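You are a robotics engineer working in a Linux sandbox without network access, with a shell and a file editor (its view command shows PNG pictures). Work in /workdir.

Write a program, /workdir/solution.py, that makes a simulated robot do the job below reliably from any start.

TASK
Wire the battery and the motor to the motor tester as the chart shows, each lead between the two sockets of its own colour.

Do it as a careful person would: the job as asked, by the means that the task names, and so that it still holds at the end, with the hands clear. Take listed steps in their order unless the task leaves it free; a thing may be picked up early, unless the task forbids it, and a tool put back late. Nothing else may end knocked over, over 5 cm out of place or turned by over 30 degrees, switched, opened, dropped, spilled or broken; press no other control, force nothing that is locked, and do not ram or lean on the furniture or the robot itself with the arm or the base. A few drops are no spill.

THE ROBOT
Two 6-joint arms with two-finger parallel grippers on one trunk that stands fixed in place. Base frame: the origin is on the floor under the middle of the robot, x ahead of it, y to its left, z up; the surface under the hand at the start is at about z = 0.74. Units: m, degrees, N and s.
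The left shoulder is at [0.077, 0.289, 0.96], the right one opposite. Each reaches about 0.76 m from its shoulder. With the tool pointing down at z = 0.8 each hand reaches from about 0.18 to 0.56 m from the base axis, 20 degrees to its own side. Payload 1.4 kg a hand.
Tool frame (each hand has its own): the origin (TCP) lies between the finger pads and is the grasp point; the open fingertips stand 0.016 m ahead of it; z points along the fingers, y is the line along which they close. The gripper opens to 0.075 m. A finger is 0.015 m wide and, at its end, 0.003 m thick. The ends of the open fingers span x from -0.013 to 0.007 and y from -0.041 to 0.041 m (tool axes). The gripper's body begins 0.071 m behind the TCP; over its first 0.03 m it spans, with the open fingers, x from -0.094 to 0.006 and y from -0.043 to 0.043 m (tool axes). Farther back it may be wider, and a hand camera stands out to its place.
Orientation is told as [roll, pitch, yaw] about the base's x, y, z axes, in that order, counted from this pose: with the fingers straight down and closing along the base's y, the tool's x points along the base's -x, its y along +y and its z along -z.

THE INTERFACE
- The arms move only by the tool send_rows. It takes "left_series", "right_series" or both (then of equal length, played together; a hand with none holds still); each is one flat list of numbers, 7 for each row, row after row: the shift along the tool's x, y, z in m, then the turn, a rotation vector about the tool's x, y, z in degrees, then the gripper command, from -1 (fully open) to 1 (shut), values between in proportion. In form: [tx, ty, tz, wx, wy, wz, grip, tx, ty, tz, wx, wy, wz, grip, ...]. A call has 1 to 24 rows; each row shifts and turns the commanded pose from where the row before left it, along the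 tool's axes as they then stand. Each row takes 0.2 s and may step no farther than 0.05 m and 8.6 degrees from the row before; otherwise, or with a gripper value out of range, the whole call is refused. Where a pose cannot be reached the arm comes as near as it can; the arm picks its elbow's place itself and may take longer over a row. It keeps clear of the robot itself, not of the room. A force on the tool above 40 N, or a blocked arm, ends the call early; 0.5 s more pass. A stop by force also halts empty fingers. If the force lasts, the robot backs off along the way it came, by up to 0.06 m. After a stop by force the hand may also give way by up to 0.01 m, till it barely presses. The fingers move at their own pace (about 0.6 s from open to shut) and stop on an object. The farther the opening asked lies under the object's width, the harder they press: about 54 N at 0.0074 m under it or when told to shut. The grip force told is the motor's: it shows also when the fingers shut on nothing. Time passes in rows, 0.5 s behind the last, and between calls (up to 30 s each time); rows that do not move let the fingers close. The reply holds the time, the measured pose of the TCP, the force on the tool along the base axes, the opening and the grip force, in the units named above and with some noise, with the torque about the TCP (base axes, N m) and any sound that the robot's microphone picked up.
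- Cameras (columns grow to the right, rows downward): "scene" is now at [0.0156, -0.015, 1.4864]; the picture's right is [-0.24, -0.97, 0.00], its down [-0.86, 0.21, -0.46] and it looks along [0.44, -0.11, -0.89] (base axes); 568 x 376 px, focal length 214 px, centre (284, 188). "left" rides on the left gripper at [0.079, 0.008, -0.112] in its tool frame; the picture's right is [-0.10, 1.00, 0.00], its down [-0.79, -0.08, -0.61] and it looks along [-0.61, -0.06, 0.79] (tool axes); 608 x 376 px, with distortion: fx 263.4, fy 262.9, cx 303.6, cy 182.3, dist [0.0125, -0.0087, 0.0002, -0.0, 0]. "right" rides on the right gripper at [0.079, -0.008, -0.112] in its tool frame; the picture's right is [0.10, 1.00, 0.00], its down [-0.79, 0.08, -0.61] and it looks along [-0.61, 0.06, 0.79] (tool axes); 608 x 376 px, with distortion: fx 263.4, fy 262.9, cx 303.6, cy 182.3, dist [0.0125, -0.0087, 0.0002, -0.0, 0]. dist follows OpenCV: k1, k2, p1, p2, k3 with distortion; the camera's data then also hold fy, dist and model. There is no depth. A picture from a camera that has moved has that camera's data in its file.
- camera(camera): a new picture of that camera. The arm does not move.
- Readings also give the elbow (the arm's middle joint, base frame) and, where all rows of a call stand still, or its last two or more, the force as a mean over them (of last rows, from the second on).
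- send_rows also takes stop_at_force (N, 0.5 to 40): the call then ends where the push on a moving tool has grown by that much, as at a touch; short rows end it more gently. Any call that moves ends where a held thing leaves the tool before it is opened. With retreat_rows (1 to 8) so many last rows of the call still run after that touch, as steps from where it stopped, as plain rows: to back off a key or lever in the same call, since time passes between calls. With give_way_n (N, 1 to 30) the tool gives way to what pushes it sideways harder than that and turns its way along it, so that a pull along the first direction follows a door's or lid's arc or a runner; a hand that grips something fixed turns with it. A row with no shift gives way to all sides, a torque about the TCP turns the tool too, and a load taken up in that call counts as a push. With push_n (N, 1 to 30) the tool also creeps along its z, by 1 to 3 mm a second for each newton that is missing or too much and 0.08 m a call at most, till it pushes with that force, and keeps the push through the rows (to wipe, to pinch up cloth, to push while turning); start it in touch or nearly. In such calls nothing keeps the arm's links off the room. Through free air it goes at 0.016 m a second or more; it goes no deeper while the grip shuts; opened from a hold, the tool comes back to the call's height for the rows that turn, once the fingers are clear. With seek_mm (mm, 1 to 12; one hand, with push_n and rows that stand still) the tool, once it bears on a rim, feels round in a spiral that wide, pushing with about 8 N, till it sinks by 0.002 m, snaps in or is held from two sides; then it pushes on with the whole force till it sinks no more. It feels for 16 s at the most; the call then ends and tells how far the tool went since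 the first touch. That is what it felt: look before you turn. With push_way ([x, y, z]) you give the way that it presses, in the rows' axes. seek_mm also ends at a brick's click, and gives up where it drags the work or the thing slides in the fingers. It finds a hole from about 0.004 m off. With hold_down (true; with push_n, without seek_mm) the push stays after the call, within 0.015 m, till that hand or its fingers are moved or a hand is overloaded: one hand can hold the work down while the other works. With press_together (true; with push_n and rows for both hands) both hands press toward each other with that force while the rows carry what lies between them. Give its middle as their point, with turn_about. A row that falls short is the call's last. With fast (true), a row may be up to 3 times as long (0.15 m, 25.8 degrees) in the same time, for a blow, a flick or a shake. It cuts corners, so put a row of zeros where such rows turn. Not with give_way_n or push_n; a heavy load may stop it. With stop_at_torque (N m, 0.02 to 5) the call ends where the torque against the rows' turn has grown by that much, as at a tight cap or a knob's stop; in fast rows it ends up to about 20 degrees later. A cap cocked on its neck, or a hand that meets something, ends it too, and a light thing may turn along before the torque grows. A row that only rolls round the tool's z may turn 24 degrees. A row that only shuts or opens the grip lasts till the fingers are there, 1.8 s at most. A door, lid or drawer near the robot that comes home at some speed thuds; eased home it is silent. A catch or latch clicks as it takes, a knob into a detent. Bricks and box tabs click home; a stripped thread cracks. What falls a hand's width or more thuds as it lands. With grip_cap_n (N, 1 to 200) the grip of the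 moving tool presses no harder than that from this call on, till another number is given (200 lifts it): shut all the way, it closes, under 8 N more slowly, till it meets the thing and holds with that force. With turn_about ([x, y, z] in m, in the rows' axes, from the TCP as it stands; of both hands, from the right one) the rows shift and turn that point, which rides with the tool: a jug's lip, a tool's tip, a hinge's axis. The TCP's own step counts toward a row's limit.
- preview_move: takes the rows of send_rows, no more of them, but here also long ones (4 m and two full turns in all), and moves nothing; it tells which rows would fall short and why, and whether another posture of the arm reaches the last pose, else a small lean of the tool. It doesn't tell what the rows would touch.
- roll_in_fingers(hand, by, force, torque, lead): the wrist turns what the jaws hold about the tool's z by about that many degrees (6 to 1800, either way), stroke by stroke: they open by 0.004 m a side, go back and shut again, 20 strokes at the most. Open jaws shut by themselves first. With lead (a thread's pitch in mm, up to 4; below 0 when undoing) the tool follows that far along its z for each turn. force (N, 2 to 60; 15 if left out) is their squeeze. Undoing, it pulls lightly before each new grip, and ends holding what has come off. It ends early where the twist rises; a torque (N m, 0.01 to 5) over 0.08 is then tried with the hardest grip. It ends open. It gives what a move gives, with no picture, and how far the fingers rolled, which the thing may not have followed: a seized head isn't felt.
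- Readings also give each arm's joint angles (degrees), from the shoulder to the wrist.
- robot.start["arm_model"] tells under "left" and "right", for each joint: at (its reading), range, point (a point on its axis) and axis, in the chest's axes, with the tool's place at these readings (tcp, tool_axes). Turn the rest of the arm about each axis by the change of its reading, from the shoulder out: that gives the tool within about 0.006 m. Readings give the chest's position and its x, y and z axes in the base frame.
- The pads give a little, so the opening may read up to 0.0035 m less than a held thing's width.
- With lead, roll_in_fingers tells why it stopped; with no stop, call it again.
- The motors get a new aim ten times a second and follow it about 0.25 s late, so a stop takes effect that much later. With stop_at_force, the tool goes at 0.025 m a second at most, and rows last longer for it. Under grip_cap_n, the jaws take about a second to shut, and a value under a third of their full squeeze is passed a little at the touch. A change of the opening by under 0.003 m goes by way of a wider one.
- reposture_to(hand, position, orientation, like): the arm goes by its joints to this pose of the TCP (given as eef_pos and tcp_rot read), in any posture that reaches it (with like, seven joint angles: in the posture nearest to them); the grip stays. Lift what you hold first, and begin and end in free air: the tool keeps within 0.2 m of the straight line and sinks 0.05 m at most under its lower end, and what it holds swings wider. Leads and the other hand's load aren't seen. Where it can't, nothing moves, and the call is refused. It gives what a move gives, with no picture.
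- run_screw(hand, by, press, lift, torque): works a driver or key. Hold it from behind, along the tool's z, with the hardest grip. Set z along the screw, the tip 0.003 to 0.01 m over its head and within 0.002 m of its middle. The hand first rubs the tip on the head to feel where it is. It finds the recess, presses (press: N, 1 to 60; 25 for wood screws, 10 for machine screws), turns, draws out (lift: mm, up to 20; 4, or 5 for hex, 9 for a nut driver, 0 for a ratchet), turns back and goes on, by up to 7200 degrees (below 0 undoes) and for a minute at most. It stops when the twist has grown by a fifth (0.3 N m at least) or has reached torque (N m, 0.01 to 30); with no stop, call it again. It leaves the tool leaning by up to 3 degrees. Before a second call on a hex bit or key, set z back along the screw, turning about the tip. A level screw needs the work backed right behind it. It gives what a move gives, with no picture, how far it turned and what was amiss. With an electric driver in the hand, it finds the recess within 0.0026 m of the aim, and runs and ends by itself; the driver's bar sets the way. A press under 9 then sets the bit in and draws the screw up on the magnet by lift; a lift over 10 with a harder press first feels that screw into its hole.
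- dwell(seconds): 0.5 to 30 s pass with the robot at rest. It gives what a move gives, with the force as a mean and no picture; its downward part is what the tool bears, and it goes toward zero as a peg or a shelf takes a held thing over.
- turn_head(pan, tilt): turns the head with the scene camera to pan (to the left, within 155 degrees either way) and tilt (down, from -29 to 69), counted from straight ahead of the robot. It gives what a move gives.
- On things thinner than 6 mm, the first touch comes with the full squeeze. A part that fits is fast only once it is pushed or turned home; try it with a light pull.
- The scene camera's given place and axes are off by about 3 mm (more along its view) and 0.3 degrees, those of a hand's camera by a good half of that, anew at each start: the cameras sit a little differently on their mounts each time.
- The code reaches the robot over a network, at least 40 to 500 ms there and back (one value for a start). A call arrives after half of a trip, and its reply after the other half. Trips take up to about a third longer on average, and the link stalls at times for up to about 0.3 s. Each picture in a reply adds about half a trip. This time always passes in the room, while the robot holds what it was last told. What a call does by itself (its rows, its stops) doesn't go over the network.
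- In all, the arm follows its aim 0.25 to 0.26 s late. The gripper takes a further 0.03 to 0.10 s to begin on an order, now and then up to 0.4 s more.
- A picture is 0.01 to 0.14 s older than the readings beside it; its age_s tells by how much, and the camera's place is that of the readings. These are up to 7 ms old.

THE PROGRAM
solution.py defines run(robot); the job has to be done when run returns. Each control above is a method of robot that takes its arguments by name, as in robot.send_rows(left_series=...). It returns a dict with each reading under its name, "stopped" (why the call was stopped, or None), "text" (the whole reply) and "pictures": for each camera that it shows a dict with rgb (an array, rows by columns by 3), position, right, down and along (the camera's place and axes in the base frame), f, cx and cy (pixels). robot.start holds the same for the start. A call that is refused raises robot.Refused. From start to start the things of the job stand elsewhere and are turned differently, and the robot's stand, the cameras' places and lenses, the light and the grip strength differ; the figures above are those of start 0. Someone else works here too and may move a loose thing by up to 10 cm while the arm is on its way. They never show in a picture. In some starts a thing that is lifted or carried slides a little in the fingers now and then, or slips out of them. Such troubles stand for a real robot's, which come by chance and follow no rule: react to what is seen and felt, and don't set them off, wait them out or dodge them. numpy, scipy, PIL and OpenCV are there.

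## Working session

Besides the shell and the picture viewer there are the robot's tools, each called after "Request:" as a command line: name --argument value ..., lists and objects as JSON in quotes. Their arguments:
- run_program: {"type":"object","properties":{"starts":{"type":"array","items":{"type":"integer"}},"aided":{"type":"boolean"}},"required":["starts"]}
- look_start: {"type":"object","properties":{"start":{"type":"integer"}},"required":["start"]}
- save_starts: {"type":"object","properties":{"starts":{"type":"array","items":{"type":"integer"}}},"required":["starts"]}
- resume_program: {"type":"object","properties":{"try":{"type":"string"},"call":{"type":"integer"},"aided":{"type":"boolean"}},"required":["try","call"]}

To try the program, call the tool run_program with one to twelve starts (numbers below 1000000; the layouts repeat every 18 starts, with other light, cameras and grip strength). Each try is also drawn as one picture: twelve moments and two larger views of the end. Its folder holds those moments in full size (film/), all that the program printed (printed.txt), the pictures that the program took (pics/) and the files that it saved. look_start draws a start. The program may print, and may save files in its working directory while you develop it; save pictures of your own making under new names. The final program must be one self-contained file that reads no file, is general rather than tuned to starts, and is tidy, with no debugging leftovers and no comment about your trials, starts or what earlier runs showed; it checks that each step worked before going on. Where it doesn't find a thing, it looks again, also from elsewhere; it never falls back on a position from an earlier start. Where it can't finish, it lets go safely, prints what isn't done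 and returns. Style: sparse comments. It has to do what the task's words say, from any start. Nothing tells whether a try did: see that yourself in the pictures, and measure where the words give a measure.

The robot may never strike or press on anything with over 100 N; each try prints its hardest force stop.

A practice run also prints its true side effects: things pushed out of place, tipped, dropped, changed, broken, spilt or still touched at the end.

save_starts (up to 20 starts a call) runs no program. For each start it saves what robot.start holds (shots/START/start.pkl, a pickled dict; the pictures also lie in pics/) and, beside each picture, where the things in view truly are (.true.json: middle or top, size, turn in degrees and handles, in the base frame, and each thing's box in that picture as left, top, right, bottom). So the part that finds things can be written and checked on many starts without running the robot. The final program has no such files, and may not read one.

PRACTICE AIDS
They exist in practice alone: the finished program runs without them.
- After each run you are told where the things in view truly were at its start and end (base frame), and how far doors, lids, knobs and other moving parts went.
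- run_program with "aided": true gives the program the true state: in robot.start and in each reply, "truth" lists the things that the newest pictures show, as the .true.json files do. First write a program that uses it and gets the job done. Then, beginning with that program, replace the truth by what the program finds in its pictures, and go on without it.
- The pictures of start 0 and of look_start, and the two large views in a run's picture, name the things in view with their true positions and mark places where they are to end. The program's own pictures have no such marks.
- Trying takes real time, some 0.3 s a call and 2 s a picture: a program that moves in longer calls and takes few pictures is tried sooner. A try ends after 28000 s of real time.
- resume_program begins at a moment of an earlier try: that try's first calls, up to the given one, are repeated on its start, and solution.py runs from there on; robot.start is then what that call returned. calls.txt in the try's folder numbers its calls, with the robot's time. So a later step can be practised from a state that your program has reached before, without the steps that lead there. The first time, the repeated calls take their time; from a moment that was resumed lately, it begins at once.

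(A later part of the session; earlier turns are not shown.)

```bash
cd /workdir; wc -l src/*.py dev.py; cat src/a_geom.py src/b_vision.py
```

```text
  261 src/a_geom.py
  398 src/b_vision.py
  137 src/c_arm.py
  199 src/d_scene.py
  677 src/e_job.py
   85 dev.py
 1757 total
"""Wires the battery and the motor to the motor tester with the five banana leads."""
from collections import ChainMap, Counter, namedtuple
from itertools import combinations, permutations, product

import cv2
import numpy as np
from scipy.spatial.transform import Rotation

TABLE = 0.74
SOCKET_Z = TABLE + 0.030
PLUG_Z = TABLE + 0.006
RING, HOLE = 0.0095, 0.0028

# Sockets on each front panel, in m to the left of its middle.
PANELS = {
    'battery': {'red': 0.014, 'black': -0.014},
    'tester': {'red': 0.062, 'black': 0.034, 'blue': -0.006, 'yellow': -0.034, 'orange': -0.062},
    'motor': {'blue': 0.028, 'yellow': 0.0, 'orange': -0.028},
}
COLOURS = tuple(PANELS['tester'])
SOCKETS = [(device, colour) for device in PANELS for colour in PANELS[device]]

# Boxes round the devices: from and to behind the panel, half width, height.
BOXES = [('battery', 0.0, 0.03, 0.036, 0.048), ('battery', 0.03, 0.11, 0.052, 0.055), ('tester', 0.0, 0.09, 0.085, 0.048),
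         ('motor', 0.0, 0.03, 0.05, 0.048), ('motor', 0.025, 0.13, 0.035, 0.095)]

# A plug along its own x axis, and its radii.
BOOT, REAR, FRONT, TIP = -0.031, -0.021, 0.007, 0.0215
BODY_R, PIN_R, BOOT_R = 0.006, 0.002, (0.0041, 0.0025)
PIN = TIP - FRONT
CABLE_Z = TABLE + 0.0023

# Convex pieces of a finger in tool axes, y counted from its pad.
FINGER = (
    1e-3 * np.array([[5.5, 0, 16], [-5.8, 0, 16], [5.5, 2.7, 16], [-5.8, 2.7, 16],
                     [6, 0, -4], [-22.4, 0, -4], [6, 5.9, -4], [-22.4, 5.9, -4]]),
    1e-3 * np.array([[6, 0, -4], [-23, 0, -4], [6, 6.5, -4], [-23, 6.5, -4],
                     [7, 0, -52], [-75, 0, -52], [7, 26, -52], [-75, 26, -52]]),
)
GRIPPER_BODY = 1e-3 * np.array([[x, y, z] for x in (-90, 7) for y in (-62, 62) for z in (-54, -110)])
HAND = 1e-3 * np.array(  # points on the fingers' edges, the body and the camera
    [[x, side * y, z] for z in range(16, -56, -4) for side in (-1, 1) for y in (9.5, 12.5 + 0.28 * (16 - z))
     for x in np.linspace(6, -5.8 - 0.95 * (16 - z), 4)]
    + [[x, y, -54] for x in (-90, 6) for y in (-62, 0, 62)]
    + [[x, y, z] for x, z in ((60, -125), (100, -98), (115, -118)) for y in (-32, 0, 32)])
CAMERA_END = np.array([0.085, 0.0, -0.112])
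FINGERTIP = np.array([0.0055, 0.0, 0.016])
FULL_OPEN = 0.075
DOWN = np.diag([-1.0, 1.0, -1.0])
UP = np.array([0.0, 0.0, 1.0])
rad = np.radians


def unit(v):
    return v / np.linalg.norm(v, axis=-1, keepdims=True)


def ramp(x, zero, one):
    return np.clip((x - zero) / (one - zero), 0, 1)


def wrap(angle):
    return (angle + np.pi) % (2 * np.pi) - np.pi


def turn(vector):
    return cv2.Rodrigues(np.asarray(vector, float))[0]


def turn_of(R):
    return Rotation.from_matrix(R).as_rotvec()


def axes(yaw, pitch=0.0):
    cy, sy, cp, sp = np.cos(yaw), np.sin(yaw), np.cos(pitch), np.sin(pitch)
    return np.array([[cy * cp, -sy, cy * sp], [sy * cp, cy, sy * sp], [-sp, 0, cp]])


def nearest_rotation(M):
    u, _, vt = np.linalg.svd(np.asarray(M, float))
    return u @ vt


class Pose:
    def __init__(self, p, R):
        self.p, self.R = np.asarray(p, float), R

    def __matmul__(self, other):
        return Pose(self.p + self.R @ other.p, self.R @ other.R)

    def __call__(self, points):
        return self.p + np.asarray(points) @ self.R.T

    def inv(self):
        return Pose(-self.R.T @ self.p, self.R.T)

    def shifted(self, d):
        return Pose(self.p + d, self.R)

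    def along(self, distance):
        return self.shifted(self.R[:, 0] * distance)

    def raised(self, level):
        return self.shifted(UP * max(0, level - self.p[2]))

    def toward(self, other, part):
        return Pose(self.p + part * (other.p - self.p), self.R @ turn(part * turn_of(self.R.T @ other.R)))

    def apart(self, other):
        """Distance and angle to another pose."""
        return np.linalg.norm(other.p - self.p), np.linalg.norm(turn_of(self.R.T @ other.R))


def hand_pose(p, yaw, lean):
    """The hand points down, its fingers leaning forward along yaw."""
    return Pose(p, axes(yaw, -lean) @ DOWN)


def heading(hand):
    return np.arctan2(-hand.R[0, 1], hand.R[1, 1])


def plug_pose(v):
    return Pose(v[:3], axes(v[3], v[4]))


def resting(place, yaw, pitch):
    """Values of a plug on the table, its rear lifted by its cable."""
    return np.r_[place[:2], PLUG_Z + 0.006 * pitch, yaw, pitch]


def plug_values(pose):
    a = pose.R[:, 0]
    return np.r_[pose.p, np.arctan2(a[1], a[0]), -np.arcsin(a[2])]


def socket_pose(panel, offset):
    """At the mouth of the hole, x pointing into it."""
    R = axes(panel[2])
    return Pose(np.array([panel[0], panel[1], SOCKET_Z]) + offset * R[:, 1], R)


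class Camera:
    def __init__(self, picture, pose=None):
        self.picture = picture
        self.pose = pose or Pose(picture['position'], nearest_rotation(
            np.array([picture['right'], picture['down'], picture['along']]).T))
        self.f = np.array([picture['f'], picture.get('fy', picture['f'])])
        self.c = np.array([picture['cx'], picture['cy']])
        self.k = picture.get('dist', (0.0, 0.0))

    def bulge(self, n):
        r = np.minimum((n * n).sum(-1, keepdims=True), 2.5)
        return 1 + self.k[0] * r + self.k[1] * r * r

    def pixels(self, points):
        q = (points - self.pose.p) @ self.pose.R
        n = q[..., :2] / np.maximum(q[..., 2:], 1e-3)
        return n * self.bulge(n) * self.f + self.c

    def on_level(self, uv, z):
        n = (np.asarray(uv, float) - self.c) / self.f
        d = np.append(n / self.bulge(n), 1) @ self.pose.R.T
        return self.pose.p + d * (z - self.pose.p[2]) / min(d[2], -1e-3)


class Chain:
    """Kinematics of one arm."""

    def __init__(self, start, side):
        model = start['arm_model'][side]
        chest = Pose(start['chest position'], np.array(start['chest axes'], float).T)
        self.used = [i for i, a in enumerate(model['axis']) if np.any(a)]
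        self.home = rad(model['at'])[self.used]
        self.limits = rad(model['range'])[self.used]
        self.limits[2, 0] += rad(18)  # the elbow stays bent
        self.points = chest(np.array(model['point'])[self.used])
        self.axes = unit(np.array(model['axis'])[self.used] @ chest.R.T)
        self.tool = Pose(chest(model['tcp']), nearest_rotation(chest.R @ np.array(model['tool_axes']).T))

    def forward(self, q):
        R, t, points, ways = np.eye(3), np.zeros(3), [], []
        for p, a, d in zip(self.points, self.axes, q - self.home):
            points.append(R @ p + t)
            ways.append(R @ a)
            Q = turn(ways[-1] * d)
            R, t = Q @ R, Q @ (t - points[-1]) + points[-1]
        return Pose(t, R) @ self.tool, np.array(points), np.array(ways)

    def jacobian(self, q):
        pose, points, ways = self.forward(q)
        return pose, np.c_[np.cross(ways, pose.p - points), ways].T

    def inverse(self, goal):
        q, scale = self.home, np.array([1, 1, 1, 0.2, 0.2, 0.2])
        for _ in range(30):
            pose, J = self.jacobian(q)
            J = J * scale[:, None]
            miss = np.r_[goal.p - pose.p, turn_of(goal.R @ pose.R.T)] * scale
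            if np.linalg.norm(miss) < 2e-5:
                break
            step = J.T @ np.linalg.solve(J @ J.T + 1e-5 * np.eye(6), miss)
            q = np.clip(q + step * min(1, 0.4 / abs(step).max()), *self.limits.T)
        return q, np.linalg.norm(miss)


Fit = namedtuple('Fit', 'values z H rows root')


class Belief:
    """One Gaussian over named groups of unknowns."""

    def __init__(self):
        self.mean, self.cov, self.index = np.zeros(0), np.zeros((0, 0)), {}

    def __contains__(self, name):
        return name in self.index

    def __getitem__(self, name):
        return self.mean[self.index[name]]

    def put(self, name, mean, spread):
        if name not in self.index:
            self.index[name] = len(self.mean) + np.arange(len(mean))
            self.mean, self.cov = np.pad(self.mean, (0, len(mean))), np.pad(self.cov, (0, len(mean)))
        i = self.index[name]
        self.mean[i] = mean
        self.cov[i, :] = self.cov[:, i] = 0
        self.loosen(name, spread)

    def loosen(self, name, spread):
        i = self.index[name]
        self.cov[i, i] += np.square(spread)

    def solve(self, names, residuals, guess=None):
        """Best values of these groups given residuals(values), which are in standard deviations."""
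        i = np.concatenate([self.index[n] for n in names])
        cuts = np.cumsum([len(self.index[n]) for n in names])[:-1]
        root = np.linalg.cholesky(self.cov[np.ix_(i, i)] + 1e-14 * np.eye(len(i)))

        def values(z):
            return ChainMap(dict(zip(names, np.split(self.mean[i] + root @ z, cuts))), self)

        z = np.zeros(len(i)) if guess is None else guess.z
        for _ in range(3):
            r = residuals(values(z))
            J = np.array([residuals(values(z + 1e-4 * e)) - r for e in np.eye(len(i))]).T / 1e-4
            step = np.zeros(len(i))
            for width in (8, 4, 2, 1, 1):
                weighted = J.T / (1 + ((r + J @ step) / width) ** 2)
                H = weighted @ J + np.eye(len(i))
                step = -np.linalg.solve(H, weighted @ r + z)
            z = z + step
            if step @ H @ step < 0.3:
                break
        return Fit(values(z), z, H, i, root)

    def accept(self, fit):
        gain = np.linalg.solve(fit.root, self.cov[fit.rows]).T
        self.mean = self.mean + gain @ fit.z
        self.cov = self.cov - gain @ (np.eye(len(fit.z)) - np.linalg.inv(fit.H)) @ gain.T


CELL = 0.0015


def sample(image, uv):
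    uv = np.asarray(uv, np.float32)
    out = cv2.remap(image, uv.reshape(-1, uv.shape[-2], 2), None, cv2.INTER_LINEAR,
                    borderMode=cv2.BORDER_CONSTANT)
    return out.reshape(uv.shape[:-1] + image.shape[2:])


def white_balance(rgb, before):
    """Gains that give the green mat its own colour, and the mat's brightness."""
    px = cv2.blur(rgb, (5, 5))[::3, ::3].reshape(-1, 3) + 1.0
    tint = np.log(px[:, [0, 2]] / px[:, 1:2])
    mat = (px[:, 1] > 45) & (tint.sum(1) < -0.14) & (tint[:, 0] < 0.02) & (tint.min(1) > -0.45)
    if mat.sum() < 1000:
        return before
    red, blue = np.median(tint[mat], 0)
    return np.exp([-0.15 - red, 0, -0.135 - blue]), np.median(px[mat, 1])


def colour_maps(image, level):
    """How much each pixel looks like each material, from 0 to 1."""
    smooth = cv2.GaussianBlur(image, (0, 0), 0.6)
    r, g, b = cv2.split(smooth)
    top = smooth.max(2)
    sat = (top - smooth.min(2)) / (top + 8)
    hue = np.degrees(np.arctan2(1.732 * (g - b), 2 * r - g - b))
    green = (g - (r + b) / 2) / (g + 8)
    mat = ramp(green, 0.06, 0.1) * ramp(sat, 0.3, 0.22)
    light = g * (cv2.GaussianBlur(mat, (0, 0), 12) + 0.01) / (cv2.GaussianBlur(g * mat, (0, 0), 12) + 0.01 * level)
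    strong = ramp(sat, 0.3, 0.55)
    maps = {
        'red': strong * ramp(hue, -30, -15) * ramp(hue, 15, 10),
        'orange': strong * ramp(hue, 10, 15) * ramp(hue, 36, 30),
        'yellow': strong * ramp(hue, 36, 44) * ramp(hue, 75, 62),
        'gold': ramp(sat, 0.25, 0.5) * ramp(hue, 28, 36) * ramp(hue, 80, 62),
        'blue': ramp(sat, 0.25, 0.48) * ramp(hue, -175, -160) * ramp(hue, -105, -120),
        'black': ramp(light, 0.85, 0.6) * ramp(green, 0.13, 0.06) * ramp(sat, 0.35, 0.22),
        'dark': ramp(light, 0.85, 0.6) * ramp(sat, 0.4, 0.3),
        'panel': ramp(light, 0.7, 0.9) * ramp(sat, 0.3, 0.18),
        'mat': mat,
    }
    return {name: m.astype(np.float32) for name, m in maps.items()}


def plug_corners():
    t = (np.arange(8) + 0.5) * np.pi / 4
    r = BODY_R / np.cos(np.pi / 8)
    return np.array([[x, r * np.cos(a), r * np.sin(a)] for x in (REAR, FRONT) for a in t])


def plug_outline(camera, pose):
    """Points of a plug's outline in its own axes, their outward normals in the picture, and their parts."""
    corners, x = plug_corners(), np.array([1.0, 0, 0])
    eye = pose.inv()(camera.pose.p)
    side = unit(np.array([0, -eye[2], eye[1]]))
    height = np.hypot(eye[1], eye[2])
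    found = []

    def line(a, b, inner, part):
        u, v, w = camera.pixels(pose([a, b, inner]))
        length = np.linalg.norm(v - u)
        if length > 1.5:
            n = np.array([v[1] - u[1], u[0] - v[0]]) / length
            count = int(np.clip(length / 3, 1, 8))
            found.extend((a + (b - a) * (k + 0.5) / count, n * np.sign(n @ (u - w)), part) for k in range(count))

    hull = cv2.convexHull(camera.pixels(pose(corners)).astype(np.float32), returnPoints=False)[:, 0]
    for a, b in zip(corners[hull], corners[np.roll(hull, 1)]):
        if a[0] != b[0]:
            line(a, b, corners.mean(0), 'side')
        else:
            line(a, b, corners.mean(0), 'front' if a[0] == FRONT else 'rear')
    found = [f for f in found if f[2] != 'rear' or abs(f[0] @ side) > BOOT_R[0] + (0.0005 if eye[0] > -0.06 else -0.0002)]
    boot = REAR - 0.002 - 0.0045 * abs(eye[0] - REAR) / height
    pin = FRONT + 0.001 + BODY_R * max(0, FRONT - eye[0]) / height
    for s in (side, -side):
        if boot > BOOT + 0.002:
            line(x * boot + s * np.interp(boot, (BOOT, REAR), BOOT_R[::-1]), x * BOOT + s * BOOT_R[1], x * BOOT, 'boot')
        if pin < TIP - 0.005:
            line(x * pin + s * PIN_R, x * (TIP - 0.004) + s * PIN_R, x * pin, 'pin')
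    ball = x * (TIP - 0.0015)
    sight = unit(ball - eye)
    ahead = unit(x - sight * sight[0])
    for t in (-0.6, -0.2, 0.2, 0.6):
        point = ball + 0.0015 * (ahead * np.cos(t) + side * np.sin(t))
        u, w = camera.pixels(pose([point, ball]))
        found.append((point, unit(u - w), 'tip'))
    return [np.array(column) for column in zip(*found)]


def circle(radius, count):
    t = (np.arange(count) + 0.5) * 2 * np.pi / count
    return np.c_[np.zeros(count), radius * np.cos(t), radius * np.sin(t)]


def plug_template(eye):
    """Points in a plug's axes, seen from eye: on its body, on its pin, beside it, behind it and ahead of it."""
    x, side, height = np.array([1.0, 0, 0]), unit(np.array([0, -eye[2], eye[1]])), np.hypot(eye[1], eye[2])
    behind, ahead = (1e3 * BODY_R * max(0, d) / height for d in (eye[0] - REAR, FRONT - eye[0]))
    pin, boot = min(19.5, 10 + ahead), max(-36, -24 - behind)

    def patch(*groups):
        return 1e-3 * np.array([x * s + side * t for along, across in groups for s in along for t in across])

    return (patch((np.linspace(-20, 6, 7), (-4.2, 0, 4.2)), ((boot, boot - 4, boot - 8), (0,))),
            patch((np.linspace(pin, 20.5, 4), (0,))),
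            patch((np.linspace(-20, 6, 6), (-9, 9)), ((boot - 3, boot - 8), (-6, 6)), ((max(pin, 17) + 2,), (-4.5, 4.5))),
            patch(((-40, -44, -48), (-3, 0, 3))), patch(((26, 30, 34), (-3, 0, 3))))


def plug_hull(margin):
    r = BODY_R + margin
    return np.vstack([circle(r, 8) + [FRONT, 0, 0], circle(r, 8) + [REAR, 0, 0], circle(r - 0.003, 8) + [BOOT, 0, 0]])
< truncated lines 387-413 >
...ture['rgb'], arm.balance)
        self.image = (picture['rgb'] * arm.balance[0]).astype(np.float32)
        self.maps = colour_maps(self.image, arm.balance[1])
        self.free = np.ones(self.image.shape[:2], np.float32)
        self.width = arm.width
        own = self.own_camera(arm.belief)
        for sign in (1, -1):
            for piece in FINGER:
                self.hide(own.pixels((piece + [0, arm.width / 2, 0]) * [1, sign, 1]))
        self.hide(own.pixels(GRIPPER_BODY))
        self.past_fingers = self.free.copy()
        self.holding = False
        self.cached = None, None

    def hide(self, uv):
        hull = cv2.convexHull(np.round(np.clip(uv, -2000, 2000) * 16).astype(np.int32))
        cv2.fillConvexPoly(self.free, hull, 0.0, shift=4)

    def hand(self, values):
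        error = values[self.arm.side]
        if self.cached[0] != error.tobytes():
            self.cached = error.tobytes(), self.arm.corrected(self.read, self.q, error)
        return self.cached[1]

    def own_camera(self, values):
        return Camera(self.picture, self.arm.mount @ Pose(values[self.arm.side][12:], np.eye(3)))

    def camera(self, values):
        return Camera(self.picture, self.hand(values) @ self.own_camera(values).pose)

    def edges(self, uv, normals, reach, inner, outer=None):
        """Along each normal, the place where inner material gives way to outer, and how clear that is."""
        t = np.arange(-reach - 3, reach + 3.01, 0.5)
        line = uv[:, None] + t[:, None] * normals[:, None]
        colour, inside = sample(self.image, line), inner(line)
        step = np.clip(np.roll(inside, 4, 1) - np.roll(inside, -4, 1), 0, 1)
        if outer is not None:
            step = step * np.roll(outer(line), -4, 1)
        slope = np.roll(colour, 1, 1) - np.roll(colour, -1, 1)
        score = step ** 2 * np.sqrt(np.linalg.norm(slope, axis=2)) * np.exp(-0.5 * (t / (reach + 1)) ** 2)
        row, best = np.arange(len(uv)), (score * (abs(t) <= reach)).argmax(1)
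        near = np.clip(best[:, None] + np.arange(-3, 4), 0, len(t) - 1)
        change = colour[row, near[:, 0]] - colour[row, near[:, -1]]
        mass = np.clip((slope[row[:, None], near] * change[:, None]).sum(2), 0, None) ** 2 + 1e-9
        seen = uv + normals * ((mass * t[near]).sum(1) / mass.sum(1))[:, None]
        return seen, ramp(step[row, best], 0.2, 0.55)

    def clear(self, uv, normals):
        return sample(self.free, uv[:, None] + np.array([-2, 0, 2.5])[:, None] * normals[:, None]).min(1) > 0.9

    def sight_fingers(self):
        """Finds from the open fingers' outlines how the camera sits on its mount. False if they are unclear."""
        belief, side = self.arm.belief, self.arm.side
        corners = FINGER[0][[6, 2, 0, 1, 5]] + [0, self.width / 2, 0]
        along = [(a + (b - a) * t, b - a) for a, b, count in zip(corners, corners[1:], (7, 2, 4, 6))
                 for t in np.arange(1, count + 1) / (count + 1)]
        points, ways = np.array(along).transpose(1, 0, 2)
        points, ways = np.vstack([points, points * [1, -1, 1]]), np.vstack([ways, ways * [-1, 1, -1]])
        fit, values = None, belief
        for reach in (8, 5, 3, 2):
            camera = self.own_camera(values)
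            uv = camera.pixels(points)
            normals = unit(camera.pixels(points + 0.01 * ways) - uv)[:, ::-1] * [1, -1]
            normals *= -np.sign(normals[7, 1])
            inside = [[x, sign * (self.width / 2 + 0.002), z] for x in (-6, 0, 5) for z in (-8, -4, 0) for sign in (1, -1)]
            finger = np.median(sample(self.image, camera.pixels(np.array(inside) * [1e-3, 1, 1e-3])), 0)
            contrast = max(20, 1.6 * abs(self.arm.balance[1] - finger[1]))
            seen, weights = self.edges(uv, normals, reach, lambda line: ramp(
                np.linalg.norm(sample(self.image, line) - finger, axis=-1) / contrast, 0.5, 0.25), self.material('mat'))
            fit = belief.solve([side], lambda v: weights * ((self.own_camera(v).pixels(points) - seen) * normals).sum(1) / 0.7, fit)
            values = fit.values
        if weights.reshape(2, -1).mean(1).min() < 0.6:
            return False
        belief.accept(fit)
        return True

    def material(self, name):
        return lambda uv: sample(self.maps[name], uv)

    def plug_edges(self, camera, pose, colour, reach):
        points, normals, parts = plug_outline(camera, pose)
        uv = camera.pixels(pose(points))
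        metal = np.isin(parts, ('pin', 'tip'))[:, None]
        seen, weights = self.edges(uv, normals, reach, lambda line: np.where(
            metal, sample(self.maps['gold'], line), sample(self.maps[colour], line)))
        clear = self.clear(uv, normals) | (metal[:, 0] & (sample(self.free, uv) > 0.5))
        golden = colour in ('orange', 'yellow')
        if self.holding and colour != 'black':
            clear |= (parts != 'side') & (sample(self.past_fingers, uv + 2 * normals) < 0.5) & ~metal[:, 0]
        if self.holding and not golden:
            clear |= metal[:, 0]
        if golden:
            pin = camera.pixels(pose([[FRONT, 0, 0], [TIP, 0, 0]]))
            across = unit(pin[1] - pin[0])[::-1] * [1, -1]
            half = PIN_R * camera.f[0] / np.linalg.norm(pose.p - camera.pose.p)
            clear &= (parts != 'front') | (abs((uv - pin[0]) @ across) > half + 0.5)
        return Outline(points[clear], normals[clear], seen[clear], weights[clear])

    def circle_edges(self, camera, pose, points, reach, inner, outer):
        uv = camera.pixels(pose(points))
        tangent = unit(np.roll(uv, 1, 0) - np.roll(uv, -1, 0) + 1e-9)
        normals = tangent[:, ::-1] * [1, -1]
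        normals *= np.sign(((uv - uv.mean(0)) * normals).sum(1))[:, None]
        seen, weights = self.edges(uv, normals, reach, inner, outer)
        clear = self.clear(uv, normals)
        return Outline(points[clear], normals[clear], seen[clear], weights[clear])

    def socket_edges(self, camera, pose, colour, reach):
        """The outlines of a socket's ring and, from near by, of its hole."""
        ring = self.material(ring_material(colour))
        found = [self.circle_edges(camera, pose, circle(RING, 24), reach, ring, self.material('panel'))]
        if colour != 'black' and pose.apart(camera.pose)[0] < 0.22:
            found.append(self.circle_edges(camera, pose, circle(HOLE, 10), min(reach, 2.5), lambda uv: 1 - ring(uv), ring))
        return [outline for outline in found if outline.weights.sum() > 2.5]

    def fit_plug(self, belief, names, place, colour, reaches=(4, 2.5), extra=lambda values: []):
        """Fits these groups so that a plug at place(values) matches the picture. Gives the fit and its quality."""
        fit, values = None, belief
        for reach in reaches:
            outline = self.plug_edges(self.camera(values), place(values), colour, reach)
            fit = belief.solve(names, lambda v: np.r_[outline.residuals(self.camera(v), place(v)), extra(v)], fit)
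            values = fit.values
        return fit, outline.quality(self.camera(values), place(values))

    def rings_in_sight(self, values, devices):
        camera, found = self.camera(values), []
        for device in devices:
            for colour, offset in PANELS[device].items():
                pose = socket_pose(values[device], offset)
                way = pose.p - camera.pose.p
                uv = camera.pixels(pose.p)
                if (unit(way) @ pose.R[:, 0] > 0.4 and np.linalg.norm(way) < 0.48
                        and np.all(uv > 0) and np.all(uv < self.free.shape[::-1])):
                    found.append((device, colour))
        return found

    def ring_shift(self, values, rings, radius):
        """The shift in pixels that lays the expected rings onto those in the picture."""
        camera = self.camera(values)
        steps = np.arange(-radius, radius + 0.1, 1.5)
        shifts = np.stack(np.meshgrid(steps, steps), -1).reshape(-1, 1, 2)
        score = -0.25 * (shifts[:, 0] ** 2).sum(1) / radius ** 2
        for device, colour in rings:
            pose = socket_pose(values[device], PANELS[device][colour])
            inside = sample(self.maps[ring_material(colour)] * self.free, camera.pixels(pose(circle(0.0076, 12))) + shifts)
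            around = sample(self.maps['panel'] * self.free, camera.pixels(pose(circle(0.0122, 12))) + shifts)
            score = score + (0.5 if colour == 'black' else 1) * (inside * around).mean(1) ** 2
        return shifts[score.argmax(), 0], score.max()

    def ring_blobs(self, values, colour):
        """Middles of the round patches of a colour, as if they were at the sockets' height."""
        camera, found = self.camera(values), []
        count, _, stats, middles = cv2.connectedComponentsWithStats(((self.maps[colour] * self.free) > 0.5).astype(np.uint8))
        for k in range(1, count):
            pose = Pose(camera.on_level(middles[k], SOCKET_Z), np.eye(3))
            area = cv2.contourArea(camera.pixels(pose(circle(RING, 16))).astype(np.float32))
            around = sample(self.maps['panel'], camera.pixels(pose(circle(0.0135, 16)))).mean()
            if np.linalg.norm(pose.p - camera.pose.p) < 0.55 and 0.45 * area < stats[k, 4] < 1.8 * area and around > 0.75:
                found.append(pose.p)
        return found

    def shows(self, camera, points):
        return sample(self.free, camera.pixels(np.atleast_2d(points))) > 0.9

    def plug_scores(self, camera, pose, colour, shifts):
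        """How much a plug at pose, moved by each shift in pixels, looks like the picture."""
        def seen(name, points, hidden=0.0):
            uv = camera.pixels(pose(points)) + shifts[:, None]
            free = sample(self.free, uv)
            return sample(self.maps[name], uv) * free + hidden * (1 - free)

        body, pin, beside, behind, ahead = plug_template(pose.inv()(camera.pose.p))
        tail, nose = (seen(colour, points, 0.5).reshape(-1, 3, 3).max(2).mean(1) for points in (behind, ahead))
        return (0.64 * seen(colour, body).mean(1) + 0.24 * seen('gold', pin).mean(1) + 0.12 * tail
                - 0.55 * seen(colour, beside).mean(1) - 0.3 * nose)

    def from_above(self, camera, material, level, farthest):
        """A grid of places at that level, and how much each shows the material."""
        xs, ys = np.arange(0.17, farthest, CELL), np.arange(-0.55, 0.55, CELL)
        grid = np.stack(np.broadcast_arrays(xs[None], ys[:, None], level), -1)
        sight = unit(grid - camera.pose.p)
        steep = (sight[..., 2] < -0.42) & (sight @ camera.pose.R[:, 2] > 0.5)
        return grid, sample(self.maps[material] * self.free, camera.pixels(grid)) * steep

    def cable_pieces(self, camera, colour, farthest):
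        """Straight pieces of a cable with bare mat on both sides, as plug values."""
        grid, own = self.from_above(camera, colour, CABLE_Z, farthest)
        mat = self.from_above(camera, 'mat', CABLE_Z, farthest)[1]
        x, y = np.meshgrid(*[np.arange(-14, 15) * CELL] * 2)
        found = []
        for yaw in rad(np.arange(-90, 90, 15)):
            along, across = abs(x * np.cos(yaw) + y * np.sin(yaw)), abs(y * np.cos(yaw) - x * np.sin(yaw))
            line, sides = (along < 0.012) & (across < 0.001), (along < 0.014) & (across > 0.006) & (across < 0.014)
            score = cv2.filter2D(own, -1, line / line.sum()) * (cv2.filter2D(mat, -1, sides / sides.sum()) > 0.95)
            peaks = (score > 0.75) & (score >= cv2.dilate(score, np.ones((7, 7))))
            found += [np.r_[place, yaw, 0] for place in grid[peaks]]
        return found

    def crossings(self, camera, colours, farthest):
        """Pairs (upper, lower) of leads of which one breaks the line of the other."""
        x, y = np.meshgrid(*[np.arange(-12, 13) * CELL] * 2)
        rays = [(x * np.cos(a) + y * np.sin(a), y * np.cos(a) - x * np.sin(a)) for a in rad(np.arange(0, 360, 12))]
        rays = [(along > 0.007) & (along < 0.016) & (abs(across) < 0.001) for along, across in rays]
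        seen, line = {}, {}
        for colour in colours:
            seen[colour] = self.from_above(camera, colour, CABLE_Z, farthest)[1]
            ways = np.array([cv2.filter2D(seen[colour], -1, ray / ray.sum()) for ray in rays])
            line[colour] = np.minimum(*np.split(ways, 2)).max(0)
        return {(upper, lower) for upper, lower in permutations(colours, 2)
                if (line[upper] * line[lower] * (seen[upper] - seen[lower])).max() > 0.7}

    def plug_guesses(self, camera, colour, farthest):
        """Likely places of lying plugs, best first, as (score, plug values)."""
        grid, top = self.from_above(camera, colour, PLUG_Z, farthest)
        seeds = (cv2.blur(top, (6, 6)) > 0.62) & (cv2.blur(top, (27, 27)) < 0.66)
        tiles = np.argwhere(seeds) // 16
        found = []
        for tile in np.unique(tiles, axis=0):
            places = grid[seeds][(tiles == tile).all(1)]
            shifts = camera.pixels(places) - camera.pixels(places.mean(0))
            for yaw, pitch in product(rad(np.arange(-180, 180, 10)), rad([0, 18])):
                scores = self.plug_scores(camera, plug_pose(resting(places.mean(0), yaw, pitch)), colour, shifts)
                found.append((scores.max() - 0.25 * pitch, resting(places[scores.argmax()], yaw, pitch)))
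        kept = []
        for score, plug in sorted(found, key=lambda f: -f[0]):
            if score > 0.42 and not any(overlap(plug, other) for _, other in kept):
                kept.append((score, plug))
        return kept[:5]

    def cover(self, camera, pose, colour):
        """The share of a plug's body that other leads hide."""
        eye = pose.inv()(camera.pose.p)
        side = unit(np.array([0, -eye[2], eye[1]]))
        uv = camera.pixels(pose([[s, 0, 0] + t * side for s in np.linspace(REAR, FRONT, 15) for t in np.linspace(-0.0045, 0.0045, 5)]))
        others = np.max([sample(self.maps[other] * self.past_fingers, uv) for other in COLOURS if other != colour], 0)
        return (ramp(others, 0.5, 0.9) * ramp(sample(self.maps[colour], uv), 0.3, 0.1)).mean()

    def clutter(self, camera, points, plug=None):
        """The share of these points that seems taken up by leads, not counting the plug itself."""
        uv = camera.pixels(points)
        known = sample(self.free, uv) > 0.9
        if plug is not None:
            hull = cv2.convexHull(camera.pixels(plug_pose(plug)(plug_hull(0))).astype(np.float32))
            known &= np.array([cv2.pointPolygonTest(hull, (float(u), float(v)), True) < -1.5 for u, v in uv])
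        taken = ramp(np.max([sample(self.maps[colour], uv) for colour in COLOURS], 0), 0.45, 0.8)
        return (taken[known].sum() + 0.3) / (known.sum() + 3)


def overlap(plug, other):
    along, across, _ = plug_pose(other).inv()(plug_pose(plug).along(-0.007).p)
    return abs(along + 0.007) < 0.02 and abs(across) < 0.008


def ring_material(colour):
    return 'dark' if colour == 'black' else colour
```

```bash
cd /workdir; cat src/c_arm.py src/d_scene.py
```

```text
STIFFNESS = np.array([200, 300, 300, 14, 14, 14])  # of the joints, N m per radian
SAFE_LEVEL = TABLE + 0.095
OPENING = 0.019


class Arm:
    """Moves one hand to true poses. Its part of the belief: joint offsets, their slopes, the camera's shift."""

    def __init__(self, robot, side, belief, sounds):
        self.robot, self.side, self.belief, self.sounds = robot, side, belief, sounds
        self.sign = 1 if side == 'left' else -1
        self.chain = Chain(robot.start, side)
        self.mount = self.chain.tool.inv() @ Camera(robot.start['pictures'][side]).pose
        self.balance = np.ones(3), 100.0
        self.grip = -1.0
        self.note(robot.start)
        self.aim, self.last_q = self.read, self.q
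        self.middle_q = self.chain.inverse(hand_pose([0.42, 0.12 * self.sign, 0.8], 0, rad(15)))[0]
        belief.put(side, np.zeros(15), np.r_[rad([1.5, 3, 3, 3, 2, 4]), [0.025] * 6, 0.0015, 0.0015, 0.0035])
        lever = self.chain.jacobian(self.middle_q)[1][:3]
        belief.accept(belief.solve([side], lambda v: lever @ v[side][:6] / 0.007))

    def note(self, reply):
        self.read = Pose(reply[self.side + '_eef_pos'],
                         Rotation.from_euler('xyz', reply[self.side + '_tcp_rot'], degrees=True).as_matrix() @ DOWN)
        self.q = rad(reply[self.side + '_joint angles'])[self.chain.used]
        self.width = reply[self.side + '_grip_width']
        self.listen(reply)

    def listen(self, reply):
        heard = ' '.join(line for line in reply.get('text', '').splitlines() if line.startswith('heard'))
        self.sounds.update(snap=heard.count('snap'), pop=heard.count('pop'))

    def corrected(self, pose, q, error):
        slip = error[:6] + error[6:12] * (q - self.middle_q)
        return self.chain.forward(q + slip)[0] @ self.chain.forward(q)[0].inv() @ pose

    def pose(self, values=None):
        return self.corrected(self.read, self.q, (self.belief if values is None else values)[self.side])

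    def joints_for(self, pose):
        """The joint readings at which the hand truly is at pose, and how far short of it it stays."""
        q, miss = self.chain.inverse(pose)
        error = self.belief[self.side]
        return (q - error[:6] + error[6:12] * self.middle_q) / (1 + error[6:12]), miss

    def command_for(self, pose, push=np.zeros(6)):
        """The soft joints are aimed beyond their places by as much as this push will bend them."""
        q = self.joints_for(pose)[0]
        return self.chain.forward(q + self.chain.jacobian(q)[1].T @ push / STIFFNESS)[0]

    def margin(self, pose):
        """Degrees left to the nearest joint limit; below zero out of reach or too near the robot's body."""
        q, miss = self.joints_for(pose)
        if miss > 5e-4:
            return -1000 * miss
        hand = self.chain.forward(q)[0]
        x, _, z = hand(CAMERA_END)
        if hand.p[0] < 0.215 or x < (0.196 if z < 0.876 else 0.145):
            return -1
        return np.degrees(np.minimum(q - self.chain.limits[:, 0], self.chain.limits[:, 1] - q).min())

    def rows_to(self, goal, step):
        shift, spin = goal.p - self.aim.p, turn_of(self.aim.R.T @ goal.R)
        count = int(max(1, np.ceil(np.linalg.norm(shift) / step), np.ceil(np.linalg.norm(spin) / min(rad(7), 6 * step))))
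        rows = [np.r_[(self.aim.R @ turn(spin * k / count)).T @ shift / count, np.degrees(spin) / count, self.grip]
                for k in range(count)]
        self.aim = goal
        return rows

    def send(self, rows, loaded=False, **options):
        """True if all rows ran. Free of load, the aim that is kept here follows the readings."""
        for k in range(0, len(rows), 24):
            reply = self.robot.send_rows(**{self.side + '_series': np.ravel(rows[k:k + 24]).tolist()}, **options)
            self.note(reply)
            if reply['stopped'] or 'out of reach' in reply['text']:
                self.aim = self.read
                return False
        if not loaded:
            distance, angle = self.aim.apart(self.read)
            self.aim = self.aim.toward(self.read, 1 if distance > 0.01 or angle > rad(2.5) else 0.25)
        return True

    def go(self, *legs, **options):
        """Each leg is a true pose and the length of a row on the way to it."""
        return self.send([row for pose, step in legs for row in self.rows_to(self.command_for(pose), step)], **options)

    def nudge(self, *legs, **options):
        """Like go, but counted from where the hand has stuck."""
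        self.aim = self.command_for(self.pose())
        return self.go(*legs, **options)

    def press(self, pose, push, step):
        return self.send(self.rows_to(self.command_for(pose, push), step), loaded=True)

    def cross_to(self, goal, step, **options):
        """A long straight move, in pieces that each stay within reach."""
        stops = [self.pose(), goal]
        if abs(heading(goal) - heading(stops[0])) > rad(150):
            stops.insert(1, hand_pose((goal.p + stops[0].p) / 2, (heading(goal) + heading(stops[0])) / 2, rad(15)))
        legs = []
        for a, b in zip(stops, stops[1:]):
            distance, angle = a.apart(b)
            count = int(1 + max(distance / 0.085, angle / rad(27)))
            legs += [(a.toward(b, (k + 1) / count), step) for k in range(count)]
        return self.go(*legs, **options)

    def travel(self, goal, width=OPENING):
        """Up, across and down. The fingers go to that width only once they are clear of the leads."""
        here = self.pose()
        if here.p[2] < SAFE_LEVEL - 0.01:
            self.go((here.raised(SAFE_LEVEL), 0.02))
        self.open_to(width)
        for _ in range(2):
            if self.cross_to(goal.raised(SAFE_LEVEL), 0.045):
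                break
        if goal.p[2] < SAFE_LEVEL:
            self.go((goal, 0.008))

    def open_to(self, width):
        self.grip = float(np.clip(1 - 2 * width / FULL_OPEN, -1, 1))

    def move_fingers(self, width, force=200):
        self.open_to(width)
        self.send([np.r_[np.zeros(6), self.grip]], grip_cap_n=force)

    def look(self):
        reply = self.robot.camera(camera=self.side)
        self.listen(reply)
        moved = abs(self.q - self.last_q)
        self.belief.loosen(self.side, np.r_[np.hypot(rad(0.08), 0.012 * moved + 0.004 * moved.max()), np.zeros(9)])
        self.last_q = self.q
        view = View(self, reply['pictures'][self.side])
        self.read = view.read
        return view


Plug = namedtuple('Plug', 'colour values quality crowding cover')
GRIP_AT = -0.015
LANDINGS = (GRIP_AT, -0.019, -0.011, -0.023, -0.007)


def lying(values):
    return plug_pose(values['plug'])


def on_table(values):
    return [(values['plug'][2] - resting(values['plug'], 0, abs(values['plug'][4]))[2]) / 0.0009]


def in_hand(values, group='held'):
    """The held plug in tool axes."""
    return Pose(np.zeros(3), DOWN) @ plug_pose(values[group])


def finger_room(plug, at):
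    """Points beside a lying plug that the open fingers pass through."""
    return plug_pose(np.r_[plug[:2], TABLE, plug[3], 0])(
        [[at + s, side * t, z] for z, near, far in ((0.0025, -0.002, 0.012), (0.013, -0.005, 0.015))
         for s in np.linspace(near, far, 12) for side in (-1, 1) for t in (0.008, 0.0105, 0.013)])


class Scene:
    """What the hands' cameras have shown of the devices and the plugs."""

    def __init__(self, belief):
        self.belief = belief
        self.filled = set()
        self.loose = {colour: [] for colour in COLOURS}
        self.layers = set()
        self.located = set()

    def socket(self, device, colour):
        return socket_pose(self.belief[device], PANELS[device][colour])

    def seated(self, device, colour):
        return self.socket(device, colour).along(-FRONT)

    def full(self, colour):
        return [device for device, c in self.filled if c == colour]

    def empty(self, colour):
        return [device for device, c in SOCKETS if c == colour and (device, c) not in self.filled]

    def unfinished(self):
        return [colour for colour in COLOURS if self.empty(colour)]

    def bench(self):
        return socket_pose(self.belief['tester'], 0)

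    def look(self, arm, radius=20):
        """A new picture, with the hand's pose corrected by the sockets in it."""
        view, self.located = arm.look(), set()
        if arm.grip == 1:
            self.mask(view, view.own_camera(self.belief), in_hand(self.belief)(plug_hull(0.001)))
            self.mask(view, view.own_camera(self.belief), in_hand(self.belief)(pin_hull()))
        self.track_rings(view, radius)
        self.mask_seated(view, view.past_fingers, self.belief, 0.002)
        return view

    def mask_seated(self, view, free, values, margin):
        view.free = free.copy()
        for socket in self.filled:
            self.mask(view, view.camera(values), self.seated(*socket)(plug_hull(margin)))

    @staticmethod
    def mask(view, camera, points):
        ahead = camera.pose.inv()(points)[:, 2] > 0.02
        if ahead.sum() > 2:
            view.hide(camera.pixels(points[ahead]))

    def track_rings(self, view, radius):
        belief = self.belief
        rings = view.rings_in_sight(belief, [device for device in PANELS if device in belief])
        if not rings:
            return

        def places(values):
            return [socket_pose(values[device], PANELS[device][colour]) for device, colour in rings]

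        def middles(values):
            return view.camera(values).pixels(np.array([pose.p for pose in places(values)]))

        def residuals(values):
            camera, poses = view.camera(values), places(values)
            return np.concatenate([outline.residuals(camera, poses[k]) for k, outline in outlines])

        shift, score = view.ring_shift(belief, rings, radius)
        names, seen = [view.arm.side] + sorted({device for device, _ in rings}), middles(belief) + shift * (score > 0.15)
        fit, free = belief.solve(names, lambda v: (middles(v) - seen).ravel() / 1.5), view.free
        for reach in (5, 3, 2):
            self.mask_seated(view, free, fit.values, 0.0005)
            outlines = [(k, outline) for k, pose in enumerate(places(fit.values))
                        for outline in view.socket_edges(view.camera(fit.values), pose, rings[k][1], reach)]
            if sum(outline.weights.sum() for _, outline in outlines) < 7:
                return
            fit = belief.solve(names, residuals, fit)
        belief.accept(fit)
        self.located = {rings[k][0] for k, _ in outlines}

    def spot_devices(self, view):
        """The tester is known by its row of colours, the others by the rings to its left and right."""
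        belief = self.belief
        for _ in range(2):
            blobs = {c: view.ring_blobs(belief, c) for c in ('red', 'blue', 'yellow', 'orange')}
            triples = [(y, b - o) for y in blobs['yellow'] for b in blobs['blue'] for o in blobs['orange']
                       if np.linalg.norm((b + o) / 2 - y) < 0.005 and 0.044 < np.linalg.norm(b - o) < 0.07 and b[1] > o[1]]
            if 'tester' in belief:
                break
            for middle, span in triples:
                if any(np.linalg.norm(middle + span * 96 / 56 - red) < 0.016 for red in blobs['red']):
                    belief.put('tester', np.r_[(middle + span * 34 / 56)[:2], np.arctan2(-span[0], span[1])], [0.03, 0.03, 0.2])
                    self.track_rings(view, 20)
                    break
            else:
                return
        bench = self.bench()
        for device, places, offset, sign in (('motor', [t[0] for t in triples], 0, -1), ('battery', blobs['red'], 0.014, 1)):
            for place in places:
                ahead, left, _ = bench.inv()(place)
                if device not in belief and abs(ahead) < 0.04 and 0.11 < sign * left < 0.3:
                    belief.put(device, np.r_[(place - offset * bench.R[:, 1])[:2], belief['tester'][2]], [0.02, 0.02, 0.04])
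                    belief.accept(belief.solve([device, 'tester'], lambda v: (v[device][2:] - v['tester'][2:]) / 0.01))
                    self.track_rings(view, 20)

    def find_plugs(self, view, colour, least):
        camera, found = view.camera(self.belief), []
        for score, guess in view.plug_guesses(camera, colour, self.bench().p[0] + 0.09):
            quality = 0
            for pitch in (0, rad(18)):
                self.belief.put('plug', resting(guess, guess[3], pitch), [0.004, 0.004, 0.0015, 0.15, 0.02 + 0.25 * pitch])
                fit, match = view.fit_plug(self.belief, ['plug'], lying, colour, extra=on_table)
                if match > quality + 0.12 or pitch == 0:
                    quality, values = match, fit.values['plug']
            if (score + quality) / 2 > least and not any(overlap(values, other.values) for other in found):
                crowding = min(view.clutter(camera, finger_room(values, at), values) for at in LANDINGS)
                found.append(Plug(colour, values, (score + quality) / 2, crowding, view.cover(camera, plug_pose(values), colour)))
        return found

    def scan(self, view, colours, least=0.66):
        """Renews the lists of loose plugs where this picture shows the table."""
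        camera = view.camera(self.belief)
        for device, near, far, half, height in BOXES:
            self.mask(view, camera, socket_pose(self.belief[device], 0)(
                [[x, y, z + TABLE - SOCKET_Z] for x in (near, far) for y in (-half, half) for z in (0, height)]))
        for colour in colours:
            found = self.find_plugs(view, colour, least)
            unseen = [old for old in self.loose[colour]
                      if not view.shows(camera, plug_pose(old.values)([[BOOT, 0, 0], [0, 0, 0], [TIP, 0, 0]])).all()
                      and not any(np.linalg.norm(old.values[:2] - new.values[:2]) < 0.015 for new in found)]
            self.loose[colour] = sorted(found + unseen, key=lambda plug: -plug.quality)[:len(self.empty(colour))]

    def depth_seen(self, view, device, colour):
        """How deep the pin is in this socket: 0 if the plug is gone, None if the picture does not tell."""
        view.free = view.past_fingers.copy()
        camera, socket = view.camera(self.belief), self.socket(device, colour)
        body = socket([[s, t, 0.003] for s in np.linspace(-0.026, -0.014, 6) for t in (-0.002, 0, 0.002)])
        if socket.apart(camera.pose)[0] > 0.29 or not view.shows(camera, np.vstack([body, socket.along(-0.04).p])).all():
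            return None
        if sample(view.maps[colour], camera.pixels(body)).mean() < 0.4:
            return 0 if sample(view.maps['mat'] + view.maps['panel'], camera.pixels(body)).mean() > 0.5 else None
        view.hide(camera.pixels(socket(circle(RING + 0.001, 12))))
        view.hide(camera.pixels(socket([[s, t, 0] for s in (-0.008, 0.02) for t in (-0.004, 0.004)])))
        best = 0.55, None
        for depth in (0.0135, 0.009, 0.0045):
            self.belief.put('seat', [depth - TIP, 0, 0, 0, 0], [0.003, 0.0004, 0.0003, 0.02, 0.01])
            fit, quality = view.fit_plug(self.belief, ['seat'], lambda v: socket @ plug_pose(v['seat']), colour)
            if quality > best[0]:
                best = quality + 0.1, fit.values['seat'][0] + TIP
        return best[1]

    def exposure(self, point, colour):
        """How surely this lead, once plugged in, hangs over that point."""
        ends = [self.bench().inv()(self.socket(*socket).p)[1] for socket in SOCKETS if socket[1] == colour]
        ahead, left, _ = self.bench().inv()(point)
        return ramp(min(left - min(ends), max(ends) - left), -0.03, 0.01) * ramp(ahead, -0.19, -0.14)

    def overhang(self, point, sockets):
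        """How surely plugs in these sockets would bar the way down to that point."""
        places = [self.socket(*socket).inv()(point) for socket in sockets]
        return max([ramp(abs(left), 0.05, 0.025) * ramp(ahead, -0.11, -0.06) for ahead, left, _ in places], default=0)

    def bumps(self, hand):
        """Whether the hand at this pose would touch a device or a plug in its socket."""
        points = hand(HAND)
        for device, near, far, half, height in BOXES:
            x, y, z = socket_pose(self.belief[device], 0).inv()(points).T
            if np.any((x > near - 0.003) & (x < far) & (abs(y) < half + 0.003) & (z + SOCKET_Z - TABLE < height)):
                return True
        for socket in self.filled:
            x, y, z = self.seated(*socket).inv()(points).T
            if np.any((x > REAR) & (x < FRONT) & (abs(y) < BODY_R) & (z < BODY_R)):
                return True
        return False
```

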